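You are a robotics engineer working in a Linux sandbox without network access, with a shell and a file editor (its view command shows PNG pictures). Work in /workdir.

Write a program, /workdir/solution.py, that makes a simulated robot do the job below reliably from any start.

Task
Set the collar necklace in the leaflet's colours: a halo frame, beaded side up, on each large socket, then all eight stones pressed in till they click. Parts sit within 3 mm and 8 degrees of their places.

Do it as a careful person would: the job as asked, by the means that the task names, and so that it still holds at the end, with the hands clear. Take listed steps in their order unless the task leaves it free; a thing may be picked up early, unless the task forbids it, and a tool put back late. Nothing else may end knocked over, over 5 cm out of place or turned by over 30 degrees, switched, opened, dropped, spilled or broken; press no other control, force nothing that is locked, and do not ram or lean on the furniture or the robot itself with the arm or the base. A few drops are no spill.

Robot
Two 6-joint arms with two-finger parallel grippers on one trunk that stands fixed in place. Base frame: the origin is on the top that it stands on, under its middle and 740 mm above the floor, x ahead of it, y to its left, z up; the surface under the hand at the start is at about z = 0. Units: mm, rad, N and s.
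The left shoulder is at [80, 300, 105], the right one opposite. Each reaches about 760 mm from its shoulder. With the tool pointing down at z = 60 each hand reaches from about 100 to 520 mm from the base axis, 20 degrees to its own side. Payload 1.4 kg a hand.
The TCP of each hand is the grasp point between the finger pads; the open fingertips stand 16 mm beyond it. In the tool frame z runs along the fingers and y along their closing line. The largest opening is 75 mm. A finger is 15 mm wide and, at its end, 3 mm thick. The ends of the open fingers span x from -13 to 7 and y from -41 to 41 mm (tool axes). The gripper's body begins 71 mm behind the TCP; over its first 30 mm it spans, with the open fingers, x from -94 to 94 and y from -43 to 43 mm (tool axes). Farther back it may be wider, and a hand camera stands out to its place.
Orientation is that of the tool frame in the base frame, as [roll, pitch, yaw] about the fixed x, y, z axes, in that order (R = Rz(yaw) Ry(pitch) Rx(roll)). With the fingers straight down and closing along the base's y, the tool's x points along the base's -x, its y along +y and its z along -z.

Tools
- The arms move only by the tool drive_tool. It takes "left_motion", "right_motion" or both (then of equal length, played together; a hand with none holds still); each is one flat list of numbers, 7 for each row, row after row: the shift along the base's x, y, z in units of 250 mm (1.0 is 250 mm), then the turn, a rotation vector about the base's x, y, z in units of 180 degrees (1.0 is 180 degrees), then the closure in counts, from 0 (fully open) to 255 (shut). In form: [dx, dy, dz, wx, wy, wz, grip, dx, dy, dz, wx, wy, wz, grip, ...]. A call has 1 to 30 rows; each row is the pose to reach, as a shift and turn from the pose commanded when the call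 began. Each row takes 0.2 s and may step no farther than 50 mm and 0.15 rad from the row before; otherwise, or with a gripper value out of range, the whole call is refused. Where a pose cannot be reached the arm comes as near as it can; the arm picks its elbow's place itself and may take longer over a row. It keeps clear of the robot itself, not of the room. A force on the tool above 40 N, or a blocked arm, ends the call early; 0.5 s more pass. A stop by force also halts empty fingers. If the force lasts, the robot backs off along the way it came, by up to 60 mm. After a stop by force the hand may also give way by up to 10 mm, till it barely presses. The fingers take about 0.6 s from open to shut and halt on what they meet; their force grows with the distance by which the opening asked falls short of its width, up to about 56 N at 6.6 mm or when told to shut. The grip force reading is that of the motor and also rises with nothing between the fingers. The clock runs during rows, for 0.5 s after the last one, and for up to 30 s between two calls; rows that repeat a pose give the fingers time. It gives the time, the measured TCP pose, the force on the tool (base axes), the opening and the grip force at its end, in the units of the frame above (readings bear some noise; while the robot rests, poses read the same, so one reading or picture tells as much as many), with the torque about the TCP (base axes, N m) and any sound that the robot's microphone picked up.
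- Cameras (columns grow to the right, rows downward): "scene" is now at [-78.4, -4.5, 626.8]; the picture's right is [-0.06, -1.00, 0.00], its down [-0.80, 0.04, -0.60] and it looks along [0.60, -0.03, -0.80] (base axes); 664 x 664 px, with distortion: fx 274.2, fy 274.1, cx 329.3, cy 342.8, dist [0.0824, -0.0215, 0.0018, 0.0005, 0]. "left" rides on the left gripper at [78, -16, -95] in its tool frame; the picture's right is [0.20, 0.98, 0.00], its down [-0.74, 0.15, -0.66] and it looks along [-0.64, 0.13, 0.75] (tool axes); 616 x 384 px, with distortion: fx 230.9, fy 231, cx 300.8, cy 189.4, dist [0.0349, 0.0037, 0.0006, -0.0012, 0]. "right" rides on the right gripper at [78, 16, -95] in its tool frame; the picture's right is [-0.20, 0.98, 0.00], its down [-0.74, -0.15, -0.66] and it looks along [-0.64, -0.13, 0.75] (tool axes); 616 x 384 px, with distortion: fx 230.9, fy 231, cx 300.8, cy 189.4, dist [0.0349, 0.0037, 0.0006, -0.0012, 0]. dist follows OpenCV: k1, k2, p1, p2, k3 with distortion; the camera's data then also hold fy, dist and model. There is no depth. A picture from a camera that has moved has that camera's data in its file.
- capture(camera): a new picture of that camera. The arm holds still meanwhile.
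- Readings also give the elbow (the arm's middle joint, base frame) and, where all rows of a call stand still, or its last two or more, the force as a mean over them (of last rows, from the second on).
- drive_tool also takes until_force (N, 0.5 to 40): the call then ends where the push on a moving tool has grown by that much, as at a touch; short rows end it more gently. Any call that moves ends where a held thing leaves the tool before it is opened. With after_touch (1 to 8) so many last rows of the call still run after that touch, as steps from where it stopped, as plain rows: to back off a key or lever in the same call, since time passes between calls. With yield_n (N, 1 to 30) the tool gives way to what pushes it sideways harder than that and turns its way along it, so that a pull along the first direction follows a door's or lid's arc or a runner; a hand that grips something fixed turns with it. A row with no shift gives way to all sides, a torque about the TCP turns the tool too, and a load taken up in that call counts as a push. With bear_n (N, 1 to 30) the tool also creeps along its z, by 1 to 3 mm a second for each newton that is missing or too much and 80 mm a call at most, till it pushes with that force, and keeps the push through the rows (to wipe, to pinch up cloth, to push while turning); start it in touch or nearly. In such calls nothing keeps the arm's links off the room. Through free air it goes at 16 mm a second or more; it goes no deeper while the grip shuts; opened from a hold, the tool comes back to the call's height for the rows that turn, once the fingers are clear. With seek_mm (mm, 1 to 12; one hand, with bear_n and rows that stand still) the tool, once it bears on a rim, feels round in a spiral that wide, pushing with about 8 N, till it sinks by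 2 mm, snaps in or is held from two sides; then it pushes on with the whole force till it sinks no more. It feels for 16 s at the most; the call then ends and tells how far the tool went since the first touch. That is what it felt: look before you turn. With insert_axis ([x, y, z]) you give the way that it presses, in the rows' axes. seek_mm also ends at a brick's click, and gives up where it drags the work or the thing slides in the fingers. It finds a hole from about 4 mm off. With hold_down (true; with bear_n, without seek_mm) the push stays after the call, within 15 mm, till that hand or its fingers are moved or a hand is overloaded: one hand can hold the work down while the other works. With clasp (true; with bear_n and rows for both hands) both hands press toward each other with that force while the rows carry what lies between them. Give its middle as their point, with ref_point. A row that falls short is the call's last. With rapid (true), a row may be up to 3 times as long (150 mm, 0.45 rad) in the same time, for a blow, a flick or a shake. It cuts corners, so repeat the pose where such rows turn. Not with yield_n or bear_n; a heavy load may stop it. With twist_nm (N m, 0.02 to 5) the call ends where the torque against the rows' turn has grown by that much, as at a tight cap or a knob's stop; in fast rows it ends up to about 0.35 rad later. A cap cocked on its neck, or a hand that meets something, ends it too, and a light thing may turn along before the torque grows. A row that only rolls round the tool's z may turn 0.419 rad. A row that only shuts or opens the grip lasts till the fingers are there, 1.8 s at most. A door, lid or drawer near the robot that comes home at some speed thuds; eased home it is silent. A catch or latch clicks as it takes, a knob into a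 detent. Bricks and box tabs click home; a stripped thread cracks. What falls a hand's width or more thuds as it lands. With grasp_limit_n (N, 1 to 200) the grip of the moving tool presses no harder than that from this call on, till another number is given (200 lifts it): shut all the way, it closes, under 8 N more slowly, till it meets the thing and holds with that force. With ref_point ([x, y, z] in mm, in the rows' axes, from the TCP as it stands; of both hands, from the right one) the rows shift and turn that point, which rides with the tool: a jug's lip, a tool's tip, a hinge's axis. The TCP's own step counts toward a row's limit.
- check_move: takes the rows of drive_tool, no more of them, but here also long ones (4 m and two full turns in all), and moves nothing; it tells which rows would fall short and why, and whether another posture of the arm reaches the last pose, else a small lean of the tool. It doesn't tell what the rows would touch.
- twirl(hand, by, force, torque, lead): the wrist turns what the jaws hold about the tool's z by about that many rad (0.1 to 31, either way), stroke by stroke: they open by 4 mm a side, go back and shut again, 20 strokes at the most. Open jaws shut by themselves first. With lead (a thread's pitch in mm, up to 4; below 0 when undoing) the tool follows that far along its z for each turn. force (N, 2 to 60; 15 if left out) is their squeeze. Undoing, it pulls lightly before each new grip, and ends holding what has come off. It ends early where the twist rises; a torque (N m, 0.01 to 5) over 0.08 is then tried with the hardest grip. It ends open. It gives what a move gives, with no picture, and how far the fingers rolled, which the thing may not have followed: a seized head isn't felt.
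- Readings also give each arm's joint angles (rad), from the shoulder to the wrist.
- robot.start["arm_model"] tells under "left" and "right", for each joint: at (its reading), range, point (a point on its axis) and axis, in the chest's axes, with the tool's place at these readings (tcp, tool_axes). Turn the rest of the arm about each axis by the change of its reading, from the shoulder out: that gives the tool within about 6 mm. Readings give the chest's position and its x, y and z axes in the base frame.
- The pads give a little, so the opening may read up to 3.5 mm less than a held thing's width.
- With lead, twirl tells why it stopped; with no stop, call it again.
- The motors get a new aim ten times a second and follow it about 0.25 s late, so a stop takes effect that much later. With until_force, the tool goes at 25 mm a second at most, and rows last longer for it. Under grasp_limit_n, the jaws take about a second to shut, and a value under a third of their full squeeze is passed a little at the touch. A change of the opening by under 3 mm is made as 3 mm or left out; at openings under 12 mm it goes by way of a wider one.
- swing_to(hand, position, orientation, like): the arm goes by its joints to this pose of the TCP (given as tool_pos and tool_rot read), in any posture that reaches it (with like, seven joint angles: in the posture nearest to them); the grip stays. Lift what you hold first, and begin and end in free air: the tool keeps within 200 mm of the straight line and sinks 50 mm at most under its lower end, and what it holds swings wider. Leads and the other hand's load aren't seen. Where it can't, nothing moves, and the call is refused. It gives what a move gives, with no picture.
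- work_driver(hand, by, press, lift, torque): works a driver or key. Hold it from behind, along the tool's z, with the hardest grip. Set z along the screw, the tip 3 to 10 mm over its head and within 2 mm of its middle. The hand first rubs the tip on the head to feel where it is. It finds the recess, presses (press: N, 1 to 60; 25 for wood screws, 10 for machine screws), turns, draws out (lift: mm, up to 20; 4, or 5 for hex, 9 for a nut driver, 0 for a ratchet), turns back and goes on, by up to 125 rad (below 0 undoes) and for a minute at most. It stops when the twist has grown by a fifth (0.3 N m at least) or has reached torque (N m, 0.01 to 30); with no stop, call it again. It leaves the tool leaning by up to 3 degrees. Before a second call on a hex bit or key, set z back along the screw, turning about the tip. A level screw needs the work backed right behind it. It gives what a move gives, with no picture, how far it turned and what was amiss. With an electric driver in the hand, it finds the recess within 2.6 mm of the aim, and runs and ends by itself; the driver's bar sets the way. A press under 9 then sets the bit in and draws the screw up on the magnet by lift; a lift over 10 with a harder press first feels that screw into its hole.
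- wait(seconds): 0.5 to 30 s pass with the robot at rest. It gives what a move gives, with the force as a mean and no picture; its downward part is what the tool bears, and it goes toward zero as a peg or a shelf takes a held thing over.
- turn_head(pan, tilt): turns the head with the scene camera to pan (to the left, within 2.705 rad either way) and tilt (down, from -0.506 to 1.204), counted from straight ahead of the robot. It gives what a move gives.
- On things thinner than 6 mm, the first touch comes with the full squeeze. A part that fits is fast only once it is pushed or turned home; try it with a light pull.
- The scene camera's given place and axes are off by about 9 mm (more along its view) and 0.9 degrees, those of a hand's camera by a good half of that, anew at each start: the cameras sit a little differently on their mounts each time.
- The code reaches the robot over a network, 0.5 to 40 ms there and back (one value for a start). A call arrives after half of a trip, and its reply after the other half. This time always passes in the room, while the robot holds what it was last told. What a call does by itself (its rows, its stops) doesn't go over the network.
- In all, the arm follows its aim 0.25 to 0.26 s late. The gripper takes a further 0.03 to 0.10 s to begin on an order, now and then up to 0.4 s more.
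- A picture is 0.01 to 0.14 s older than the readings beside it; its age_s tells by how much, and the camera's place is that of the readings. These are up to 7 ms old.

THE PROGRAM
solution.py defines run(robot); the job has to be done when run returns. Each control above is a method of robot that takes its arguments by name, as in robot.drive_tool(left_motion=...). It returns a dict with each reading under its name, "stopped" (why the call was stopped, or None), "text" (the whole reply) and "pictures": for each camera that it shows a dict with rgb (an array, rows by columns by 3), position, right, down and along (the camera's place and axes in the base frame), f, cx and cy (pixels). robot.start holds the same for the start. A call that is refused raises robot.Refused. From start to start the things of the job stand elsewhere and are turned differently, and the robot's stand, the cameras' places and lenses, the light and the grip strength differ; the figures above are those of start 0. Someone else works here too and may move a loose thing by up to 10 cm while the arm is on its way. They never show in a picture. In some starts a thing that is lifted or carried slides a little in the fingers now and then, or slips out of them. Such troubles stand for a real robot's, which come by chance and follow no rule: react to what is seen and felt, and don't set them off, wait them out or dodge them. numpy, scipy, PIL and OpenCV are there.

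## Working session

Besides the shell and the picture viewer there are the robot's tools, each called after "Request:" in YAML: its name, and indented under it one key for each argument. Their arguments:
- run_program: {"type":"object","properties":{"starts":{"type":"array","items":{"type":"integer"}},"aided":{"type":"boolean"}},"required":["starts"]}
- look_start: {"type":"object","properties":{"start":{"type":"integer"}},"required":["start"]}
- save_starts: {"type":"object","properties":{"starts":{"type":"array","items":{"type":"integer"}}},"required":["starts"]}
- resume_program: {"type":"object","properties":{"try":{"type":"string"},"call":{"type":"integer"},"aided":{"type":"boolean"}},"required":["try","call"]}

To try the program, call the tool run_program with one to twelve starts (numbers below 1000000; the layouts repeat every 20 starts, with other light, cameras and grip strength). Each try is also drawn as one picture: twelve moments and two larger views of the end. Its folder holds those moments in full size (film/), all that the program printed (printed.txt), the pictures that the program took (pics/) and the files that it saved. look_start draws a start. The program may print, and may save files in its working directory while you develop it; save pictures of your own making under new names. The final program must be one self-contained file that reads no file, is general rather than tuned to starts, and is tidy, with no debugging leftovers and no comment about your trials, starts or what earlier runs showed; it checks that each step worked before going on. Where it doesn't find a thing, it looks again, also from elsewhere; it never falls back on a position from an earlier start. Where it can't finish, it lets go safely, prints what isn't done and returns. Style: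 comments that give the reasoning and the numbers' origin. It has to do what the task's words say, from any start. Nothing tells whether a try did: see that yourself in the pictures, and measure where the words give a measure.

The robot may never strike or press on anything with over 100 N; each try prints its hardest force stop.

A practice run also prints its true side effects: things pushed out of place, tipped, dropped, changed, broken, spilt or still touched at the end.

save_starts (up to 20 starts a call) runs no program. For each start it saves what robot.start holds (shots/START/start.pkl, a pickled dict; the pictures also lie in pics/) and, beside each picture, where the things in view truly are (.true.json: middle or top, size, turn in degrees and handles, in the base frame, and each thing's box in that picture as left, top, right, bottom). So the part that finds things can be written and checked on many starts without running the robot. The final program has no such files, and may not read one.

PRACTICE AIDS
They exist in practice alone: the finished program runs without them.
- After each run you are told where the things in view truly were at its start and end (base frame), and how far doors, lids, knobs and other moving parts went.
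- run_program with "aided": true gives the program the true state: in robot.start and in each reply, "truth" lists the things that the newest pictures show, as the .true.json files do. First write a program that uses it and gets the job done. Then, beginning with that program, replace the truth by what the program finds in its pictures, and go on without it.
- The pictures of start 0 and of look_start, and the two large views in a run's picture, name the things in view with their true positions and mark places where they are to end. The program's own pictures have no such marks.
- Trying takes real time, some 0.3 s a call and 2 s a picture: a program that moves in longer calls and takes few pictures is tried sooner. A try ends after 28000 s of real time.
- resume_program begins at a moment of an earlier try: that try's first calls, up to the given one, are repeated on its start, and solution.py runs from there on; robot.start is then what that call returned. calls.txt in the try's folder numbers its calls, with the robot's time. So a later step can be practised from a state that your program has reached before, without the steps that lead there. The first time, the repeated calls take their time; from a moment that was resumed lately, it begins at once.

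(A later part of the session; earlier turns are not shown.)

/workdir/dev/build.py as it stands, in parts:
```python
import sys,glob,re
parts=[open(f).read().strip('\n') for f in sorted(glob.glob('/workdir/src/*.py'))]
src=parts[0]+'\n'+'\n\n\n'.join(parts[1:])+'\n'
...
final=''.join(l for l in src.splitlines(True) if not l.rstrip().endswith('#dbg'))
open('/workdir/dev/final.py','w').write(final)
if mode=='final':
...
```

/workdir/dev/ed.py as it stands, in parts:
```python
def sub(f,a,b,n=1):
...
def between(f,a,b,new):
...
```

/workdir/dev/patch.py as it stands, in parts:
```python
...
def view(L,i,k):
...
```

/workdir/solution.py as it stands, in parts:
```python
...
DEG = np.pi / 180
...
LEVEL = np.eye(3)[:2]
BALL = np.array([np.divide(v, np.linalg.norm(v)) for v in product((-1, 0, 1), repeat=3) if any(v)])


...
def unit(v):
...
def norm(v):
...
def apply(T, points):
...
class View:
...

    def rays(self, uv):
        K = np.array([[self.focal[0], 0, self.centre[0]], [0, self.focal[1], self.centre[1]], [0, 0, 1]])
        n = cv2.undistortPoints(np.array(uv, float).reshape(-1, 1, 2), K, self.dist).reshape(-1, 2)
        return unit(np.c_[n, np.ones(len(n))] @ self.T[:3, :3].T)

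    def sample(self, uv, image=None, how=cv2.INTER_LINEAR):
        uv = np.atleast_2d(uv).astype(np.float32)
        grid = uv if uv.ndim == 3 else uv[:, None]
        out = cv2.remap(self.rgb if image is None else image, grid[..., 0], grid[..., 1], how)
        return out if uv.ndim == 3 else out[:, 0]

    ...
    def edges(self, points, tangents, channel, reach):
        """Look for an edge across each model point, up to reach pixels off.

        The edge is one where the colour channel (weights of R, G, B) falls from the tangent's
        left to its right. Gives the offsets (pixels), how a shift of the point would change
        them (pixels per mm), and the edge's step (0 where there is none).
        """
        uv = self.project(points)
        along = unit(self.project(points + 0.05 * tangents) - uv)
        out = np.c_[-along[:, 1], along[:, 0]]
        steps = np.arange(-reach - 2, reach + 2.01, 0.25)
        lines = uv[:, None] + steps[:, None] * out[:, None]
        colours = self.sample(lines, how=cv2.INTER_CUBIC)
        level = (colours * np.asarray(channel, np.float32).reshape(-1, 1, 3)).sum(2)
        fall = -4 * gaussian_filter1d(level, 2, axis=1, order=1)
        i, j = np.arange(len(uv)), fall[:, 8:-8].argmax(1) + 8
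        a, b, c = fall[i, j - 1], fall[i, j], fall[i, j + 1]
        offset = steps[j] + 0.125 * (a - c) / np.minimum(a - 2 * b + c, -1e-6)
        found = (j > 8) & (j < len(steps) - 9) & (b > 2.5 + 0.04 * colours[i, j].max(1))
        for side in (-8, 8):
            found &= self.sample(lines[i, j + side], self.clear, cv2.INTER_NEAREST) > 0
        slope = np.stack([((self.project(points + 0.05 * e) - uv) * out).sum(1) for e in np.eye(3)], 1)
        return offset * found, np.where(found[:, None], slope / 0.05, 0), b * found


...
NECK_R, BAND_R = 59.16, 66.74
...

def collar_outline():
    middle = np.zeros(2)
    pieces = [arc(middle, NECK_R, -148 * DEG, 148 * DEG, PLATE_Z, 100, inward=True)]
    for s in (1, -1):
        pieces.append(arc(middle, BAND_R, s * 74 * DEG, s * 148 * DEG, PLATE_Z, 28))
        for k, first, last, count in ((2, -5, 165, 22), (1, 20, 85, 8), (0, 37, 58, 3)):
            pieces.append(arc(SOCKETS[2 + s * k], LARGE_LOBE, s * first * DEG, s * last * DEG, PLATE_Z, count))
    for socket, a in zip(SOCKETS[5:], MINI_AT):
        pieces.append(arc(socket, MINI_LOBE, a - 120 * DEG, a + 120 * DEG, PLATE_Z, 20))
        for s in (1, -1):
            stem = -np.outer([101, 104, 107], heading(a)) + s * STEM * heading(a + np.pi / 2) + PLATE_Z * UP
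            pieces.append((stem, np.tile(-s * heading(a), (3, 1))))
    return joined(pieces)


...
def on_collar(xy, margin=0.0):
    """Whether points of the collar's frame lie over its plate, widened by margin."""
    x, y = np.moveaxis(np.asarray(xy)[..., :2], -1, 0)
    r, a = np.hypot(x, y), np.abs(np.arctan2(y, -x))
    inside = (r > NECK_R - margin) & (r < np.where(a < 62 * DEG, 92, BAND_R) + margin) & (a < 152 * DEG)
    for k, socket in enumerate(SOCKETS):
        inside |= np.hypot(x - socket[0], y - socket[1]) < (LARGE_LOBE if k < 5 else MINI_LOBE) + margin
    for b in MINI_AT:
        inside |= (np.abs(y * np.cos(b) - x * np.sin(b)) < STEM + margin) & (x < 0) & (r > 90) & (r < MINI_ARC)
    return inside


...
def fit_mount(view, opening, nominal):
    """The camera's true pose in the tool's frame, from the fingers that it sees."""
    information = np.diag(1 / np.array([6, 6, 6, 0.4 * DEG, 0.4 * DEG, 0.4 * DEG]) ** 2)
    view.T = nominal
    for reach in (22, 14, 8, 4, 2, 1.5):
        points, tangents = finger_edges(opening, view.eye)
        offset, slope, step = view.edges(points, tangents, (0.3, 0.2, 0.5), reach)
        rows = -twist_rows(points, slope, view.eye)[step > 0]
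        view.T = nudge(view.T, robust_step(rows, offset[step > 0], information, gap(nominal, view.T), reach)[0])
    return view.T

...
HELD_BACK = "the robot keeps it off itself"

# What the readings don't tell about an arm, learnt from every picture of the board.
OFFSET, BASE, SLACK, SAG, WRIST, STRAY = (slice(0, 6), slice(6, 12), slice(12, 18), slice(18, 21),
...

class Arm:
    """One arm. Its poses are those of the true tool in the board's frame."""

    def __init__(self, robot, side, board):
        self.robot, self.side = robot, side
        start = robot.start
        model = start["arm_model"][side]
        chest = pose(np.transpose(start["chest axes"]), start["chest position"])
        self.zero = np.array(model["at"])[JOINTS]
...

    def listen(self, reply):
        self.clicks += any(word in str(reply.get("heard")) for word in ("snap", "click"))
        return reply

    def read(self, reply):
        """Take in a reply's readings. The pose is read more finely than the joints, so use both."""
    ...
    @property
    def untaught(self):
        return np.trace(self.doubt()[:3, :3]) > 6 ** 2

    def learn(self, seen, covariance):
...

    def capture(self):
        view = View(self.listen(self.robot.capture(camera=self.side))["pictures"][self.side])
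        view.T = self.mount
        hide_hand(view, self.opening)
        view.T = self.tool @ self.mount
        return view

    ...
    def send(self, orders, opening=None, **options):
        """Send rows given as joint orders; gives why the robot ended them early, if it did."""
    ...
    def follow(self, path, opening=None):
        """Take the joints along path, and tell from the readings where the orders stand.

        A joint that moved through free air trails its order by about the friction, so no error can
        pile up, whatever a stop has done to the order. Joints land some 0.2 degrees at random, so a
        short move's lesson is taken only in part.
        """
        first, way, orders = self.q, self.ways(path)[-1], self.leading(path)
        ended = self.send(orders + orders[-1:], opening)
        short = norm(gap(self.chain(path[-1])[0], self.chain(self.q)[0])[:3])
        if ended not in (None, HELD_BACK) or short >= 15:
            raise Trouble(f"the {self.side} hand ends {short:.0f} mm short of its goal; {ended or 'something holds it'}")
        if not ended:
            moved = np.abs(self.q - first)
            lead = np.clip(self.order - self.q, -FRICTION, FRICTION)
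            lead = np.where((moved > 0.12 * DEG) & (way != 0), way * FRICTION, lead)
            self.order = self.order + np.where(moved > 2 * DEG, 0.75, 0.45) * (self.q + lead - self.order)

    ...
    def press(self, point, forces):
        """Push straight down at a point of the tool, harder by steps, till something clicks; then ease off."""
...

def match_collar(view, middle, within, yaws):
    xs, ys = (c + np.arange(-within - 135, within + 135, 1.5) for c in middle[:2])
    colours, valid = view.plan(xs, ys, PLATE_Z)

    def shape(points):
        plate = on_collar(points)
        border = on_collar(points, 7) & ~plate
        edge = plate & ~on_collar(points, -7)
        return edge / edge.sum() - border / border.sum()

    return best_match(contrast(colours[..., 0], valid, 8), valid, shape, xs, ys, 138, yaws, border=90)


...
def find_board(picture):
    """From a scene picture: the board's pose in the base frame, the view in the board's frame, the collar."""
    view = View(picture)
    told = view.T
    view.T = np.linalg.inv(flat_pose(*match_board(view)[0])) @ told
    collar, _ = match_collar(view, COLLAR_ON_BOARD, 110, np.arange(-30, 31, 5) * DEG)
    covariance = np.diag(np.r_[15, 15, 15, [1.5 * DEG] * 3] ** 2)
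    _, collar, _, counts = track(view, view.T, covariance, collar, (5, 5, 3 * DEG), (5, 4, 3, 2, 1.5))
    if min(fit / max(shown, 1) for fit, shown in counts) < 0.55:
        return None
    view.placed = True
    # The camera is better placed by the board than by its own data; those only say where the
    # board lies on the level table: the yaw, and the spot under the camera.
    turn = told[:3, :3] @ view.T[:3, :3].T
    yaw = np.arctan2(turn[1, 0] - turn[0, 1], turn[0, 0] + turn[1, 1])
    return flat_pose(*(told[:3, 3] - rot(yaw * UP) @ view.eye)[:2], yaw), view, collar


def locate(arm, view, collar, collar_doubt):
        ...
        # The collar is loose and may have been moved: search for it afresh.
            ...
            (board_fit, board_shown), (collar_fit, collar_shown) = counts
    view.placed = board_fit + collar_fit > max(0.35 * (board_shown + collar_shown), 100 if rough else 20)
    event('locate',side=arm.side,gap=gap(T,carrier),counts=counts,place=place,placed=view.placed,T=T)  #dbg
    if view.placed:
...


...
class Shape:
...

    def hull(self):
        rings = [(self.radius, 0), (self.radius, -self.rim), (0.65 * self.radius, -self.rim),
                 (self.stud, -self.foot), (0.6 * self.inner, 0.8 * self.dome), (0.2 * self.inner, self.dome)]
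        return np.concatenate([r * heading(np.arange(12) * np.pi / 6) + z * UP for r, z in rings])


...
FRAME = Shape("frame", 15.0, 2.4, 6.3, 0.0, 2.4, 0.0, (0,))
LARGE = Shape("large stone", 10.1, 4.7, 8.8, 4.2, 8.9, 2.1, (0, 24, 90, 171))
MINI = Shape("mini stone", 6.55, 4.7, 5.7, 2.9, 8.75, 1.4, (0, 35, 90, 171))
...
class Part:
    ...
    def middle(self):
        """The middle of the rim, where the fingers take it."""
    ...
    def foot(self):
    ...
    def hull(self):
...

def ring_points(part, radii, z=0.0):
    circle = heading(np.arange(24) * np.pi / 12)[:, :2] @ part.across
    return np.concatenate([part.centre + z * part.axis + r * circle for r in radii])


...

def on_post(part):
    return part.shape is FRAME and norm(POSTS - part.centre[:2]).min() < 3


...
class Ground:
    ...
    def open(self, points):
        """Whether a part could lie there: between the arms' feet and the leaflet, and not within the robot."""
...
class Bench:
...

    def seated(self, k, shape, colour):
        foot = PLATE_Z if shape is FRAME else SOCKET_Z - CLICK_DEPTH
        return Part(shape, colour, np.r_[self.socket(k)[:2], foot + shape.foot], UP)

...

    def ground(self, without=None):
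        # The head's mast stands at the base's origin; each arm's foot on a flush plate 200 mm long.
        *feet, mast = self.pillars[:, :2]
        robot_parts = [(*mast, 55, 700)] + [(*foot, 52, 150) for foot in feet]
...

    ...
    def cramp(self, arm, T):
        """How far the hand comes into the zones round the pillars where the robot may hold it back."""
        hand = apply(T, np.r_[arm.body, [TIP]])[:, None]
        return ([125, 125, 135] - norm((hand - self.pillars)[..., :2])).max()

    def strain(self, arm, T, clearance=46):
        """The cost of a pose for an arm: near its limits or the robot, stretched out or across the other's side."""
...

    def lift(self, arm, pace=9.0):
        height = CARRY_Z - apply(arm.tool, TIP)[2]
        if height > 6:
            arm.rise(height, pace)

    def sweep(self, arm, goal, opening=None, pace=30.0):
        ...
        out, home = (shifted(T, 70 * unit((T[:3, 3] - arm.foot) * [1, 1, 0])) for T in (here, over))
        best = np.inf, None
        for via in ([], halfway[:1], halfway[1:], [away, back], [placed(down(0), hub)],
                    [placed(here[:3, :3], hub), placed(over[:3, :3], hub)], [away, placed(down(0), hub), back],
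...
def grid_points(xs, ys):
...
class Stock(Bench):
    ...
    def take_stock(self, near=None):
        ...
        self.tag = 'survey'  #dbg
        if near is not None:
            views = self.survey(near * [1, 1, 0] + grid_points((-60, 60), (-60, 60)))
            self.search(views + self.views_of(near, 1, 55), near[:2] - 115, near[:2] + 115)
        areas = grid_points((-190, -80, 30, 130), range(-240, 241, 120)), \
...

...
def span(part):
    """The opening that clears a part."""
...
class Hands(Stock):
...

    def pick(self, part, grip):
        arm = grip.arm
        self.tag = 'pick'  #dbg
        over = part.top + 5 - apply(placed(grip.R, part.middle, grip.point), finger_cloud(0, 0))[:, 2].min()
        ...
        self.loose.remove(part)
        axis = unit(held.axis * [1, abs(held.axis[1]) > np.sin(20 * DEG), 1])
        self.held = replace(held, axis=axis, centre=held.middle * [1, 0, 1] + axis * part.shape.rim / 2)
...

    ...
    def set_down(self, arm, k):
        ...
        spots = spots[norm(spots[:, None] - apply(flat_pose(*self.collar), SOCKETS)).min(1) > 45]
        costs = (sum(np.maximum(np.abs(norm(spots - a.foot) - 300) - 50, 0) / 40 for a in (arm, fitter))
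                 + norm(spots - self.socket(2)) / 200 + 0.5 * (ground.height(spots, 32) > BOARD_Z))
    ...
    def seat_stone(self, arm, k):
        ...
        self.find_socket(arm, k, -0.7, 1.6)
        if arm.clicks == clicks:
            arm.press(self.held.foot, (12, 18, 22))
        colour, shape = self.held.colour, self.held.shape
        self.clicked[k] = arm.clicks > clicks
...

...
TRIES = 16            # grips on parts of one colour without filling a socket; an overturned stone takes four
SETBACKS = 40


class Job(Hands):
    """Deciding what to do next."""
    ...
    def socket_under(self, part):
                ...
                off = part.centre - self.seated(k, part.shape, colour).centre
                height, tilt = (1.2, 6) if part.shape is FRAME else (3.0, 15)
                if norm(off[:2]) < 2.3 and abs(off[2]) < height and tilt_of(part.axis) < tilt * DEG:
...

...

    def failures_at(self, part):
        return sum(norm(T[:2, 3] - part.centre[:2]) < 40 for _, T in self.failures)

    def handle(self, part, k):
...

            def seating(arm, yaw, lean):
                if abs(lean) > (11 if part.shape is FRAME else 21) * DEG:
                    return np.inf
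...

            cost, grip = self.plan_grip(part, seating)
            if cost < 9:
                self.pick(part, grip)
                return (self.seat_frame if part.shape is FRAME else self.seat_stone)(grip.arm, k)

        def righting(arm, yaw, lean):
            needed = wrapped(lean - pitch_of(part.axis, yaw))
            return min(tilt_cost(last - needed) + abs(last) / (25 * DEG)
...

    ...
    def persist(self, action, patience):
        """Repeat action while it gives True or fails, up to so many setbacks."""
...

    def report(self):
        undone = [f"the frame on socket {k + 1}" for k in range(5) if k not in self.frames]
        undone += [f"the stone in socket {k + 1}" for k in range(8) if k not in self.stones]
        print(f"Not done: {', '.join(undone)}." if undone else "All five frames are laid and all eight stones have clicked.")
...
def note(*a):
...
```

```bash
cd /workdir && grep -ln "rays(" dev/*.py; cat > /tmp/e3.py <<'EOF'
import sys,re; sys.path.insert(0,'/workdir/dev')
from ed import *
between(B,'''    def rays(self, uv):''','''    def sample(self''','')
sub(B,'''BALL = np.array([np.divide(v, np.linalg.norm(v)) for v in product((-1, 0, 1), repeat=3) if any(v)])
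''','''BALL = np.array([np.divide(v, np.linalg.norm(v)) for v in product((-1, 0, 1), repeat=3) if any(v)])   # 26 directions
''')
sub(B,'''        found = (j > 8) & (j < len(steps) - 9)''','''        # An edge has to stand out of the grain: by 2.5 grey levels and 4 % of the brightness.
        found = (j > 8) & (j < len(steps) - 9)''')
sub(M,'''    information = np.diag(1 / np.array([6, 6, 6,''','''    # A hand camera's given place is off by some 5 mm and half a degree; the fingers are 130 mm from it.
    information = np.diag(1 / np.array([6, 6, 6,''')
sub(M,'''def collar_outline():
''','''def collar_outline():
    """Points and tangents on the plate's edge: neck ring, band, the large lobes, the small ones and their stems."""
''')
sub(M,'''    inside = (r > NECK_R - margin)''','''    # The band is open at the back, and under the large sockets it widens to 92 mm from the middle.
    inside = (r > NECK_R - margin)''')
between(A,'''# What the readings don't tell about an arm''','''class Arm:''','''# What the readings don't tell about an arm; it is learnt from every picture of the board. DOUBT says
# how far each part may be off at first. In sum that makes the 2 to 6 degrees that the fingertips may be off.
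OFFSET = slice(0, 6)                 # the joints' zero errors
BASE = slice(6, 12)                  # the twist of the arm's foot against the board, as the head's camera has it
SLACK = slice(12, 18)                # each link's share of its play
SAG = slice(18, 21)                  # the pitch joints' bend under the hand's weight
WRIST = slice(21, 27)                # the twist of the tool against the wrist
STRAY = slice(27, 33)                # what changes at random with every move
DOUBT = np.r_[np.array([3, 2, 2, 2, 2, 2]) * DEG, 12, 12, 2, [0.5 * DEG] * 3, [0.08 * DEG] * 6, [0.3 * DEG] * 3,
              0.7, 0.7, 1.5, [0.3 * DEG] * 3, [0.06 * DEG] * 6]


''')
sub(A,'''    def untaught(self):
''','''    def untaught(self):
        """Whether the tool's place is too unsure to pair edges with their outlines: by over 6 mm."""
''')
sub(A,'''    def listen(self, reply):
''','''    def listen(self, reply):
        """Count the clicks that the microphone picks up."""
''')
sub(A,'''    def capture(self):
''','''    def capture(self):
        """A view from this hand's camera, posed where the arm believes it to be."""
''')
sub(A,'''        if ended not in (None, HELD_BACK) or short >= 15:
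''','''        # Friction and weight leave the tool up to a centimetre short; more than that has another cause.
        if ended not in (None, HELD_BACK) or short >= 15:
''')
sub(L,'''def match_collar(view, middle, within, yaws):
''','''def match_collar(view, middle, within, yaws):
    """The collar's place within so many mm of middle: a plate that is redder than the blue mat round it."""
''')
sub(L,'''    covariance = np.diag(np.r_[15, 15, 15,''','''    # The head camera's given place is off by about 9 mm and 0.9 degrees; the coarse match adds to that.
    covariance = np.diag(np.r_[15, 15, 15,''')
sub(L,'''    view.placed = board_fit + collar_fit >''','''    # Parts, shadows and glare spoil up to half of the edges; a wrong pose fits far fewer.
    view.placed = board_fit + collar_fit >''')
sub(P,'''    def hull(self):
        rings =''','''    def hull(self):
        """Points on the outside: both edges of the rim, the back, the stud's tip and the dome."""
        rings =''')
sub(P,'''def ring_points(part, radii, z=0.0):
''','''def ring_points(part, radii, z=0.0):
    """Circles round a part's axis, at z along it."""
''')
sub(P,'''def on_post(part):
''','''def on_post(part):
    """Whether this is a frame that still sits on one of the board's posts."""
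''')
sub(N,'''    def seated(self, k, shape, colour):
''','''    def seated(self, k, shape, colour):
        """A part as it sits on socket k once it is set."""
''')
sub(N,'''    def ground(self, without=None):
''','''    def ground(self, without=None):
        """The height map as things stand now, leaving out one part."""
''')
sub(N,'''        """How far the hand comes into the zones round the pillars where the robot may hold it back."""
''','''        """How far the hand comes into the zones round the pillars where the robot may hold it back.

        Outside of these radii check_move has nothing to object, so it needn't be asked.
        """
''')
sub(N,'''    def lift(self, arm, pace=9.0):
''','''    def lift(self, arm, pace=9.0):
        """Take the fingertips straight up to the carrying height, unless they are nearly there."""
''')
sub(N,'''        best = np.inf, None
        for via in''','''        # Try ever wider ways, and take the first that keeps 8 mm off everything, else the least tight one.
        best = np.inf, None
        for via in''')
sub(S,'''        areas = grid_points((-190, -80, 30, 130), range(-240, 241, 120)), \\
            grid_points(range(-300, 141, 110), range(-360, 361, 90))
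''','''        # A view from 55 mm up shows small stones well over some 120 mm, which sets the grids' pitch.
        areas = (grid_points((-190, -80, 30, 130), range(-240, 241, 120)),
                 grid_points(range(-300, 141, 110), range(-360, 361, 90)))
''')
sub(S,'''        if near is not None:
            views''','''        if near is not None:
            # Someone may have moved a part by up to 100 mm.
            views''')
sub(H,'''    def pick(self, part, grip):
''','''    def pick(self, part, grip):
        """Take a part up by its rim, and measure it in the hand before and after the lift."""
''')
sub(H,'''        axis = unit(held.axis * [1, abs''','''        # The pads centre the part, and turn it square to them if it was less than 20 degrees askew.
        axis = unit(held.axis * [1, abs''')
sub(H,'''        costs = (sum(np.maximum(np.abs(norm(spots - a.foot) - 300)''','''        # An arm works best 250 to 350 mm from its foot.
        costs = (sum(np.maximum(np.abs(norm(spots - a.foot) - 300)''')
sub(H,'''        if arm.clicks == clicks:
            arm.press(self.held.foot''','''        if arm.clicks == clicks:
            # The catch takes about 18 N, and the joints' friction hides some newtons either way.
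            arm.press(self.held.foot''')
sub(J,'''SETBACKS = 40
''','''SETBACKS = 40         # three for each part, before the job is given up
''')
sub(J,'''                height, tilt = (1.2, 6)''','''                # A stone in the funnel stands 1.3 mm higher than one that has clicked, and may lean a little.
                height, tilt = (1.2, 6)''')
sub(J,'''    def failures_at(self, part):
''','''    def failures_at(self, part):
        """How many setbacks there have been near a part."""
''')
sub(J,'''            def seating(arm, yaw, lean):
''','''            def seating(arm, _, lean):
                """The cost of setting the part from a grip with that lean, which the hand then has to keep."""
''')
sub(J,'''        def righting(arm, yaw, lean):
''','''        def righting(_, yaw, lean):
            """The cost of the tilt that is left once the hand has leant as far as it can the other way."""
''')
sub(J,'''            if cost < 9:
''','''            # At a higher cost two easy grips, by way of the mat, are the safer course.
            if cost < 9:
''')
sub(J,'''    def report(self):
''','''    def report(self):
        """Say what is left undone."""
''')
# section rules of one width
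import glob
for f in glob.glob('/workdir/src/*.py'):
    s=open(f).read()
    s=re.sub(r'^# -{5,} (.*)$',lambda m:'# '+'-'*(76-len(m[1]))+' '+m[1],s,flags=re.M)
    open(f,'w').write(s)
EOF
python3 /tmp/e3.py && python3 dev/build.py lib && python3 dev/lint.py
cat > dev/exp19.py <<'EOF'
def run(robot):
    # drop test: the fingers lose some parts in mid-carry
    job=Job(robot);rng=np.random.default_rng(int(abs(robot.start['left_tool_pos'][2])*10))
    todo={FRAME:2,LARGE:2,MINI:1};follow=Arm.follow
    def dropping(arm,path,opening=None):
        h=job.held
        if h and not arm.empty and todo[h.shape] and job.tag in('seat','down') and len(path)>3 and rng.random()<.45:
            todo[h.shape]-=1;n=int(rng.integers(1,len(path)))
            follow(arm,path[:n]);note('DROP',h,apply(arm.tool,h.centre))
            arm.send([arm.order]*4,span(h),grasp_limit_n=200);arm.send([arm.order]*4,0)
            return follow(arm,path[n:])
        return follow(arm,path,opening)
    Arm.follow=dropping
    job.persist(job.step,SETBACKS);job.persist(job.retire,5);job.report()
EOF
python3 dev/build.py dev/exp19.py && python3 -m py_compile solution.py
```

```text
dev/final.py
dev/fing4.py
dev/lf.py
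dev/lib0.py
dev/sol.py
unused globals ['run']
Trouble unused [] set()
View unused [] set()
Arm unused [] set()
Shape unused [] set()
Part unused [] set()
Patch unused [] set()
Ground unused [] set()
Bench unused [] set()
Stock unused [] set()
Grip unused [] set()
Hands unused [] set()
Job unused [] set()
undefined self top
2468 lines []
```

Request:
run_program:
  starts: [420,421,422,423]
  aided: true

```text
start 420: the program ran to its end; ended at 1843 s after 1435 calls; force stops 0; side effects: none; picture: runs/054_start420/film.png
truly, at the start (base frame, mm): gold halo frame middle [337.0, 33.0, 17.0], turned -90.0 degrees; black halo frame middle [337.0, 89.0, 17.0], turned -90.0 degrees; gold halo frame middle [337.0, -293.0, 17.0], turned -90.0 degrees; black halo frame middle [337.0, -237.0, 17.0], turned -90.0 degrees; gold halo frame middle [281.0, 89.0, 17.0], turned -90.0 degrees; teal snap stone middle [409.0, -133.0, 16.0], turned -156.0 degrees; pink snap stone middle [391.0, -40.0, 15.0], turned 39.0 degrees; purple snap stone middle [384.0, -179.0, 15.0], turned 153.0 degrees; pink snap stone middle [190.0, -72.0, 15.0], turned 140.0 degrees; teal snap stone middle [229.0, -8.0, 15.0], turned 28.0 degrees; white mini snap middle [260.0, 146.0, 18.0], turned 140.0 degrees; red mini snap middle [203.0, -115.0, 14.0], turned 99.0 degrees; necklace project board middle [317.0, -102.0, 9.0], turned -90.0 degrees; collar necklace middle [313.0, -102.0, 11.0], turned -90.0 degrees; necklace leaflet middle [587.0, -102.0, 133.0], turned -90.0 degrees
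truly, at the end (base frame, mm): gold halo frame middle [296.0, -32.0, 12.0], turned -126.0 degrees; black halo frame middle [272.0, -62.0, 12.0], turned 1.0 degrees; gold halo frame middle [300.0, -166.0, 12.0], turned -155.0 degrees; black halo frame middle [275.0, -137.0, 12.0], turned -87.0 degrees; gold halo frame middle [265.0, -100.0, 12.0], turned -3.0 degrees; teal snap stone middle [300.0, -166.0, 17.0], turned -158.0 degrees; pink snap stone middle [272.0, -62.0, 17.0], turned 151.0 degrees; purple snap stone middle [264.0, -100.0, 17.0], turned 138.0 degrees; pink snap stone middle [274.0, -137.0, 17.0], turned 70.0 degrees; teal snap stone middle [297.0, -32.0, 17.0], turned -13.0 degrees; white mini snap middle [235.0, -62.0, 16.0], turned 160.0 degrees; red mini snap middle [229.0, -101.0, 16.0], turned 39.0 degrees; white mini snap middle [237.0, -139.0, 16.0], turned 138.0 degrees; collar necklace middle [313.0, -99.0, 11.0], turned -89.0 degrees; necklace project board middle [317.0, -102.0, 9.0], turned -90.0 degrees; necklace leaflet middle [587.0, -102.0, 133.0], turned -90.0 degrees
Setback: the gold frame isn't between the fingers.
Setback: the gold frame isn't between the fingers.
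Setback: the teal large stone isn't between the fingers.
Setback: the teal large stone isn't between the fingers.
All five frames are laid and all eight stones have clicked.
calls 1435 real s 1190 cpu 213

start 421: the program ran to its end; ended at 2498 s after 1706 calls; force stops 0; side effects: none; picture: runs/054_start421/film.png
truly, at the start (base frame, mm): gold halo frame middle [387.0, 83.0, 17.0], turned -90.0 degrees; black halo frame middle [387.0, 139.0, 17.0], turned -90.0 degrees; gold halo frame middle [387.0, -243.0, 17.0], turned -90.0 degrees; black halo frame middle [387.0, -187.0, 17.0], turned -90.0 degrees; gold halo frame middle [331.0, 139.0, 17.0], turned -90.0 degrees; teal snap stone middle [341.0, -258.0, 15.0], turned -102.0 degrees; pink snap stone middle [490.0, 120.0, 15.0], turned -14.0 degrees; purple snap stone middle [389.0, -128.0, 15.0], turned 19.0 degrees; pink snap stone middle [311.0, -39.0, 16.0], turned -102.0 degrees; teal snap stone middle [265.0, -58.0, 15.0], turned 146.0 degrees; white mini snap middle [246.0, -94.0, 14.0], turned -162.0 degrees; red mini snap middle [261.0, -176.0, 14.0], turned 161.0 degrees; white mini snap middle [478.0, -145.0, 14.0], turned -103.0 degrees; necklace project board middle [367.0, -52.0, 9.0], turned -90.0 degrees; collar necklace middle [363.0, -52.0, 11.0], turned -90.0 degrees; necklace leaflet middle [637.0, -52.0, 133.0], turned -90.0 degrees
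truly, at the end (base frame, mm): gold halo frame middle [349.0, 16.0, 12.0], turned -114.0 degrees; black halo frame middle [323.0, -13.0, 12.0], turned -23.0 degrees; gold halo frame middle [347.0, -119.0, 12.0], turned -84.0 degrees; black halo frame middle [322.0, -89.0, 12.0], turned -71.0 degrees; gold halo frame middle [313.0, -51.0, 12.0], turned -19.0 degrees; teal snap stone middle [346.0, -118.0, 17.0], turned -48.0 degrees; pink snap stone middle [323.0, -13.0, 17.0], turned 41.0 degrees; purple snap stone middle [313.0, -51.0, 17.0], turned -12.0 degrees; pink snap stone middle [322.0, -88.0, 17.0], turned -99.0 degrees; teal snap stone middle [349.0, 16.0, 17.0], turned 135.0 degrees; white mini snap middle [284.0, -89.0, 16.0], turned 147.0 degrees; red mini snap middle [278.0, -50.0, 16.0], turned 130.0 degrees; white mini snap middle [285.0, -12.0, 16.0], turned 132.0 degrees; collar necklace middle [362.0, -52.0, 11.0], turned -91.0 degrees; necklace project board middle [367.0, -52.0, 9.0], turned -90.0 degrees
Setback: the teal large stone isn't between the fingers.
Setback: the pink large stone isn't between the fingers.
Setback: the gold frame isn't between the fingers.
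Setback: the right hand meets something 2.8 mm over its aim.
Setback: the gold frame isn't between the fingers.
Setback: the teal large stone has moved at the touch.
Setback: the white mini stone isn't between the fingers.
All five frames are laid and all eight stones have clicked.
calls 1706 real s 1514 cpu 307

start 422: the program ran to its end; ended at 2695 s after 2133 calls; force stops 0; side effects: none; picture: runs/054_start422/film.png
truly, at the start (base frame, mm): gold halo frame middle [287.0, 133.0, 17.0], turned -90.0 degrees; black halo frame middle [287.0, 189.0, 17.0], turned -90.0 degrees; gold halo frame middle [287.0, -193.0, 17.0], turned -90.0 degrees; black halo frame middle [287.0, -137.0, 17.0], turned -90.0 degrees; gold halo frame middle [231.0, 189.0, 17.0], turned -90.0 degrees; teal snap stone middle [391.0, -93.0, 15.0], turned -39.0 degrees; pink snap stone middle [328.0, -92.0, 15.0], turned -178.0 degrees; purple snap stone middle [289.0, -72.0, 15.0], turned 30.0 degrees; pink snap stone middle [182.0, 11.0, 16.0], turned -69.0 degrees; teal snap stone middle [195.0, -169.0, 15.0], turned -51.0 degrees; white mini snap middle [126.0, -114.0, 18.0], turned 113.0 degrees; red mini snap middle [218.0, -30.0, 16.0], turned 88.0 degrees; white mini snap middle [407.0, -13.0, 18.0], turned -42.0 degrees; necklace leaflet middle [537.0, -2.0, 133.0], turned -90.0 degrees; necklace project board middle [267.0, -2.0, 9.0], turned -90.0 degrees; collar necklace middle [263.0, -2.0, 11.0], turned -90.0 degrees
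truly, at the end (base frame, mm): gold halo frame middle [247.0, 65.0, 12.0], turned -52.0 degrees; black halo frame middle [222.0, 35.0, 12.0], turned -169.0 degrees; gold halo frame middle [248.0, -69.0, 12.0], turned -83.0 degrees; black halo frame middle [223.0, -41.0, 12.0], turned -86.0 degrees; gold halo frame middle [214.0, -3.0, 12.0], turned -14.0 degrees; teal snap stone middle [248.0, -69.0, 17.0], turned 101.0 degrees; pink snap stone middle [223.0, 35.0, 17.0], turned 157.0 degrees; purple snap stone middle [214.0, -2.0, 17.0], turned 20.0 degrees; pink snap stone middle [223.0, -40.0, 17.0], turned 121.0 degrees; teal snap stone middle [248.0, 65.0, 17.0], turned -50.0 degrees; white mini snap middle [185.0, -41.0, 16.0], turned -113.0 degrees; red mini snap middle [179.0, -2.0, 16.0], turned 32.0 degrees; white mini snap middle [185.0, 36.0, 16.0], turned -179.0 degrees; collar necklace middle [262.0, -2.0, 11.0], turned -90.0 degrees; necklace project board middle [267.0, -2.0, 9.0], turned -90.0 degrees; necklace leaflet middle [537.0, -2.0, 133.0], turned -90.0 degrees
Setback: the pink large stone isn't between the fingers.
Setback: the gold frame isn't between the fingers.
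Setback: the black frame isn't between the fingers.
Setback: the black frame isn't where it was.
Setback: the black frame isn't where it was.
Setback: the teal large stone isn't between the fingers.
Setback: the red mini stone has moved at the touch.
Setback: the white mini stone isn't between the fingers.
All five frames are laid and all eight stones have clicked.
calls 2133 real s 1661 cpu 350

start 423: the program ran to its end; ended at 5932 s after 4398 calls; force stops 0; side effects: none; picture: runs/054_start423/film.png
truly, at the start (base frame, mm): gold halo frame middle [287.0, 33.0, 17.0], turned -90.0 degrees; black halo frame middle [287.0, 89.0, 17.0], turned -90.0 degrees; gold halo frame middle [287.0, -293.0, 17.0], turned -90.0 degrees; black halo frame middle [287.0, -237.0, 17.0], turned -90.0 degrees; gold halo frame middle [231.0, 89.0, 17.0], turned -90.0 degrees; teal snap stone middle [400.0, -59.0, 15.0], turned -174.0 degrees; pink snap stone middle [401.0, -200.0, 15.0], turned 58.0 degrees; purple snap stone middle [265.0, -57.0, 15.0], turned 34.0 degrees; pink snap stone middle [155.0, -215.0, 15.0], turned -61.0 degrees; teal snap stone middle [222.0, 129.0, 15.0], turned -106.0 degrees; white mini snap middle [156.0, -136.0, 14.0], turned 113.0 degrees; red mini snap middle [205.0, -317.0, 14.0], turned 45.0 degrees; white mini snap middle [350.0, -59.0, 14.0], turned 22.0 degrees; necklace leaflet middle [537.0, -102.0, 133.0], turned -90.0 degrees; necklace project board middle [267.0, -102.0, 9.0], turned -90.0 degrees; collar necklace middle [263.0, -102.0, 11.0], turned -90.0 degrees
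truly, at the end (base frame, mm): gold halo frame middle [214.0, -103.0, 12.0], turned -20.0 degrees; black halo frame middle [222.0, -65.0, 12.0], turned -119.0 degrees; gold halo frame middle [248.0, -169.0, 12.0], turned -145.0 degrees; black halo frame middle [222.0, -140.0, 12.0], turned -102.0 degrees; gold halo frame middle [248.0, -35.0, 12.0], turned -78.0 degrees; teal snap stone middle [248.0, -170.0, 17.0], turned -77.0 degrees; pink snap stone middle [223.0, -65.0, 17.0], turned -68.0 degrees; purple snap stone middle [213.0, -103.0, 17.0], turned 16.0 degrees; pink snap stone middle [222.0, -140.0, 17.0], turned -26.0 degrees; teal snap stone middle [248.0, -35.0, 17.0], turned -4.0 degrees; white mini snap middle [185.0, -141.0, 18.0], turned 114.0 degrees; red mini snap middle [178.0, -103.0, 16.0], turned 55.0 degrees; white mini snap middle [185.0, -64.0, 16.0], turned 53.0 degrees; collar necklace middle [262.0, -103.0, 11.0], turned -90.0 degrees; necklace project board middle [267.0, -102.0, 9.0], turned -90.0 degrees; necklace leaflet middle [540.0, -101.0, 133.0], turned -90.0 degrees
Setback: the purple large stone isn't between the fingers.
Setback: the gold frame doesn't lie on socket 1.
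Setback: the gold frame isn't between the fingers.
Setback: the left hand has no room at socket 1.
Setback: the gold frame isn't between the fingers.
Setback: the teal large stone isn't between the fingers.
Setback: the right hand ends 14 mm short of its goal; stopped in row 21 (right hand): the held thing left the tool; the commanded pose is now the measured one.
Setback: the overturned large stone isn't where it was.
Setback: the right hand meets something 2.6 mm over its aim.
Setback: the right hand stays 2.8 mm off its aim.
Setback: a part is missing.
Setback: a part is missing.
Setback: a part is missing.
Setback: the overturned mini stone isn't where it was.
Setback: a part is missing.
Not done: the stone in socket 8.
calls 4398 real s 3315 cpu 829
```

```bash
cd /workdir; python3 dev/brief.py 054_start423 | cut -c1-330; grep -n "DROP" runs/054_start423/notes.txt
```

```text
## 054_start423

139 purpleL [-2.06 44.8 16.9] 0.00 -> None g0.23(right,45,0,1.2,1.4,9) h[1.64 -0.03 13.17] SET [10. 0. 8.] -0.18 0.00 !!163 the purple large stone isn't between the fingers
178 gold frame [-36.2 191.18 17.5] 0.00 -> 0 g0.80(left,-60,0,1.2,1.8,9) h[1. 0.04 13.66] SL203[-0.79, 0.81] SL206[0.56, -0.62] SL221[0.95, -0.61] f221[-1.5 0.48 -2.94] !!226 the gold frame doesn't lie on socket 1
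253 gold frame [19.96 135.24 17.5] 0.00 -> 0 gNone g0.61(left,-85,0,1.2,1.8,9) h[0.91 0.15 13.14] SET [-70. 90. 9.02] 0.05 0.00 !!309 the gold frame isn't between the fingers
401 gold frame [-15.41 119.09 10.4] 0.00 -> 0 g6.54(left,-80,0,1.2,1.4,9) h[0.59 -0.01 15.16] SL429[1.3, 0.31] !!429 the left hand has no room at socket 1 SET [-70. 90. 8.] 0.36 0.36 SL436[-1.17, -0.34]
462 gold frame [-18.51 67.08 12.7] 0.00 -> 0
462 black frame [20.11 191.3 17.5] 0.00 -> 1 g1.41(left,-50,0,1.2,1.8,9) h[2.16 -0.18 13.78] SL482[0.69, 0.02] SL485[-0.56, 0.18] SL502[0.67, -0.1] f502[-0.36 0.43 -3.09]
531 gold frame [-70.18 89.39 10.4] 0.00 -> 2 g1.41(right,-5,0,1.2,1.4,9) h[1.06 -0.48 14.97] !!558 the gold frame isn't between the fingers
596 gold frame [-57.7 24.19 14.8] 11.44 -> None g3.57(right,70,-10,1.2,1.8,5) h[0.77 -0.14 14.71] SET [40. -20. 8.] -0.14 0.00
642 gold frame [39.33 -20.23 10.4] 0.00 -> 2 g1.63(right,80,0,1.2,1.4,9) h[1.77 0.03 14.72] f688[-0.32 -0.17 -3.98]
693 black frame [20.06 -134.86 17.5] 0.00 -> 3 g2.01(right,90,0,1.2,1.8,9) h[1.29 -0.07 13.35] f730[-0.4 -0.86 -2.64]
735 gold frame [20.02 -191.1 17.5] 0.00 -> 4 g1.85(right,30,0,1.2,1.8,9) h[0.78 0.03 14.49] SL765[0.95, 0.13] f765[-0.92 0.66 -3.51]
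786 tealL [-44.95 231.38 16.9] 0.00 -> 0 g1.11(left,-45,0,1.2,1.4,9) h[0.31 0.2 13.52] !!825 the teal large stone isn't between the fingers
1029 tealL [-42.88 219.96 16.9] 0.00 -> 0 g1.63(left,-55,0,1.2,1.4,9) h[1.34 -0.11 13.44] SL1066[1.45, -0.1] SL1072[-1.26, 0.18] s1087[0.47 0.83 -3.56] SNAP18
1114 pinkL [133.88 -97.76 17.17] 7.22 -> 1 g1.24(right,125,0,1.2,1.5,9) h[0.51 -0.07 12.47] s1160[-1.2 0.58 -2.25] SNAP22
1184 pinkL [-112.14 -113. 16.9] 0.00 -> 3 g2.48(right,-5,10,1.2,1.6,9) h[0.95 -0.36 13.71] s1237[-0.05 -0.17 -3.6] SNAP18
1251 tealL [132.79 43.2 16.9] 0.00 -> 4 g1.63(right,95,0,1.2,1.4,9) h[-1.02 -0.29 13.98] SL1280[1.02, -0.16] !!1281 the right hand ends 14 mm short of its goal; stopped in row 21 (right hand): the held thing left the tool; the commanded pose is now the measured one
1311 overturnedL [-8.04 -9.9 12.42] 171.00 -> None g11.77(right,-40,35,1.2,2.4,9) h[-1. -0.19 16.01] SET [10. -10. 8.] -136.25 88.25 !!1347 the overturned large stone isn't where it was
1371 overturnedL [22.72 -16.32 12.42] 171.00 -> None g12.91(right,-50,31,1.2,2.3,9) h[-0.81 0.18 15.63] SET [40. 0. 8.] -139.95 91.95
1410 whiteM [83.49 43.36 16.75] 0.00 -> 5 g1.56(right,15,0,1.2,1.4,9) h[2.07 -0.07 14.09] SL1458[-0.57, -0.02] s1467[0.39 -0.14 -2.35] SNAP18
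1489 redM [-61.8 -215.33 16.75] 0.00 -> 6 g2.18(right,65,0,1.2,1.4,9) h[0.77 -0.09 13.54] SL1535[-0.55, 0.03] s1535[0.09 0.57 -2.75] SNAP12
1558 whiteM [-111.07 -34.09 16.75] 0.00 -> 7 g1.72(right,50,10,1.2,1.6,9) h[0.37 0.95 13.33] !!1607 the right hand meets something 2.6 mm over its aim
2026 purpleL [-0.08 40.11 16.02] 1.27 -> 2 g0.98(right,0,10,1.2,1.6,9) h[1.43 -0.23 13.02] s2069[-0.26 -0.53 -3.22] SNAP18
2083 tealL [40.91 -2.16 18.1] 90.00 -> 4 g5.85(right,-40,35,1.2,2.5,9) !!2124 the right hand stays 2.8 mm off its aim
2456 tealL [40.48 -2.51 18.1] 90.00 -> 4 g6.86(right,-40,10,1.2,2.8,9) h[-2.1 0.17 14.85] SET [40. 0. 8.] -79.82 35.82 SL2483[0.85, -0.33]
2497 tealL [32.39 3.45 16.96] 24.00 -> 4 g1.50(right,-35,0,1.2,2.0,9) h[0.69 -0.2 13.14] SET [-80. 90. 8.] 24.09 0.00
2539 tealL [-80.53 91.72 16.9] 0.00 -> 4 g1.32(right,-25,0,1.2,1.4,9) h[2.09 -0.02 13.52] s2585[-0.53 -0.67 -2.17] SNAP18 !!2592 a part is missing !!2972 a part is missing !!3387 a part is missing !!3862 the overturned mini stone isn't where it was !!4145 a part is missing
90:[159] DROP purple large stone [ 1.21 39.66 45.51]
214:[305] DROP gold frame [-14.64 118.23  41.59]
335:[554] DROP gold frame [-55.34  24.86  41.09]
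489:[818] DROP teal large stone [-41.98 219.45  38.72]
901:[1598] DROP white mini stone [-80.39 -37.44  27.34]
```

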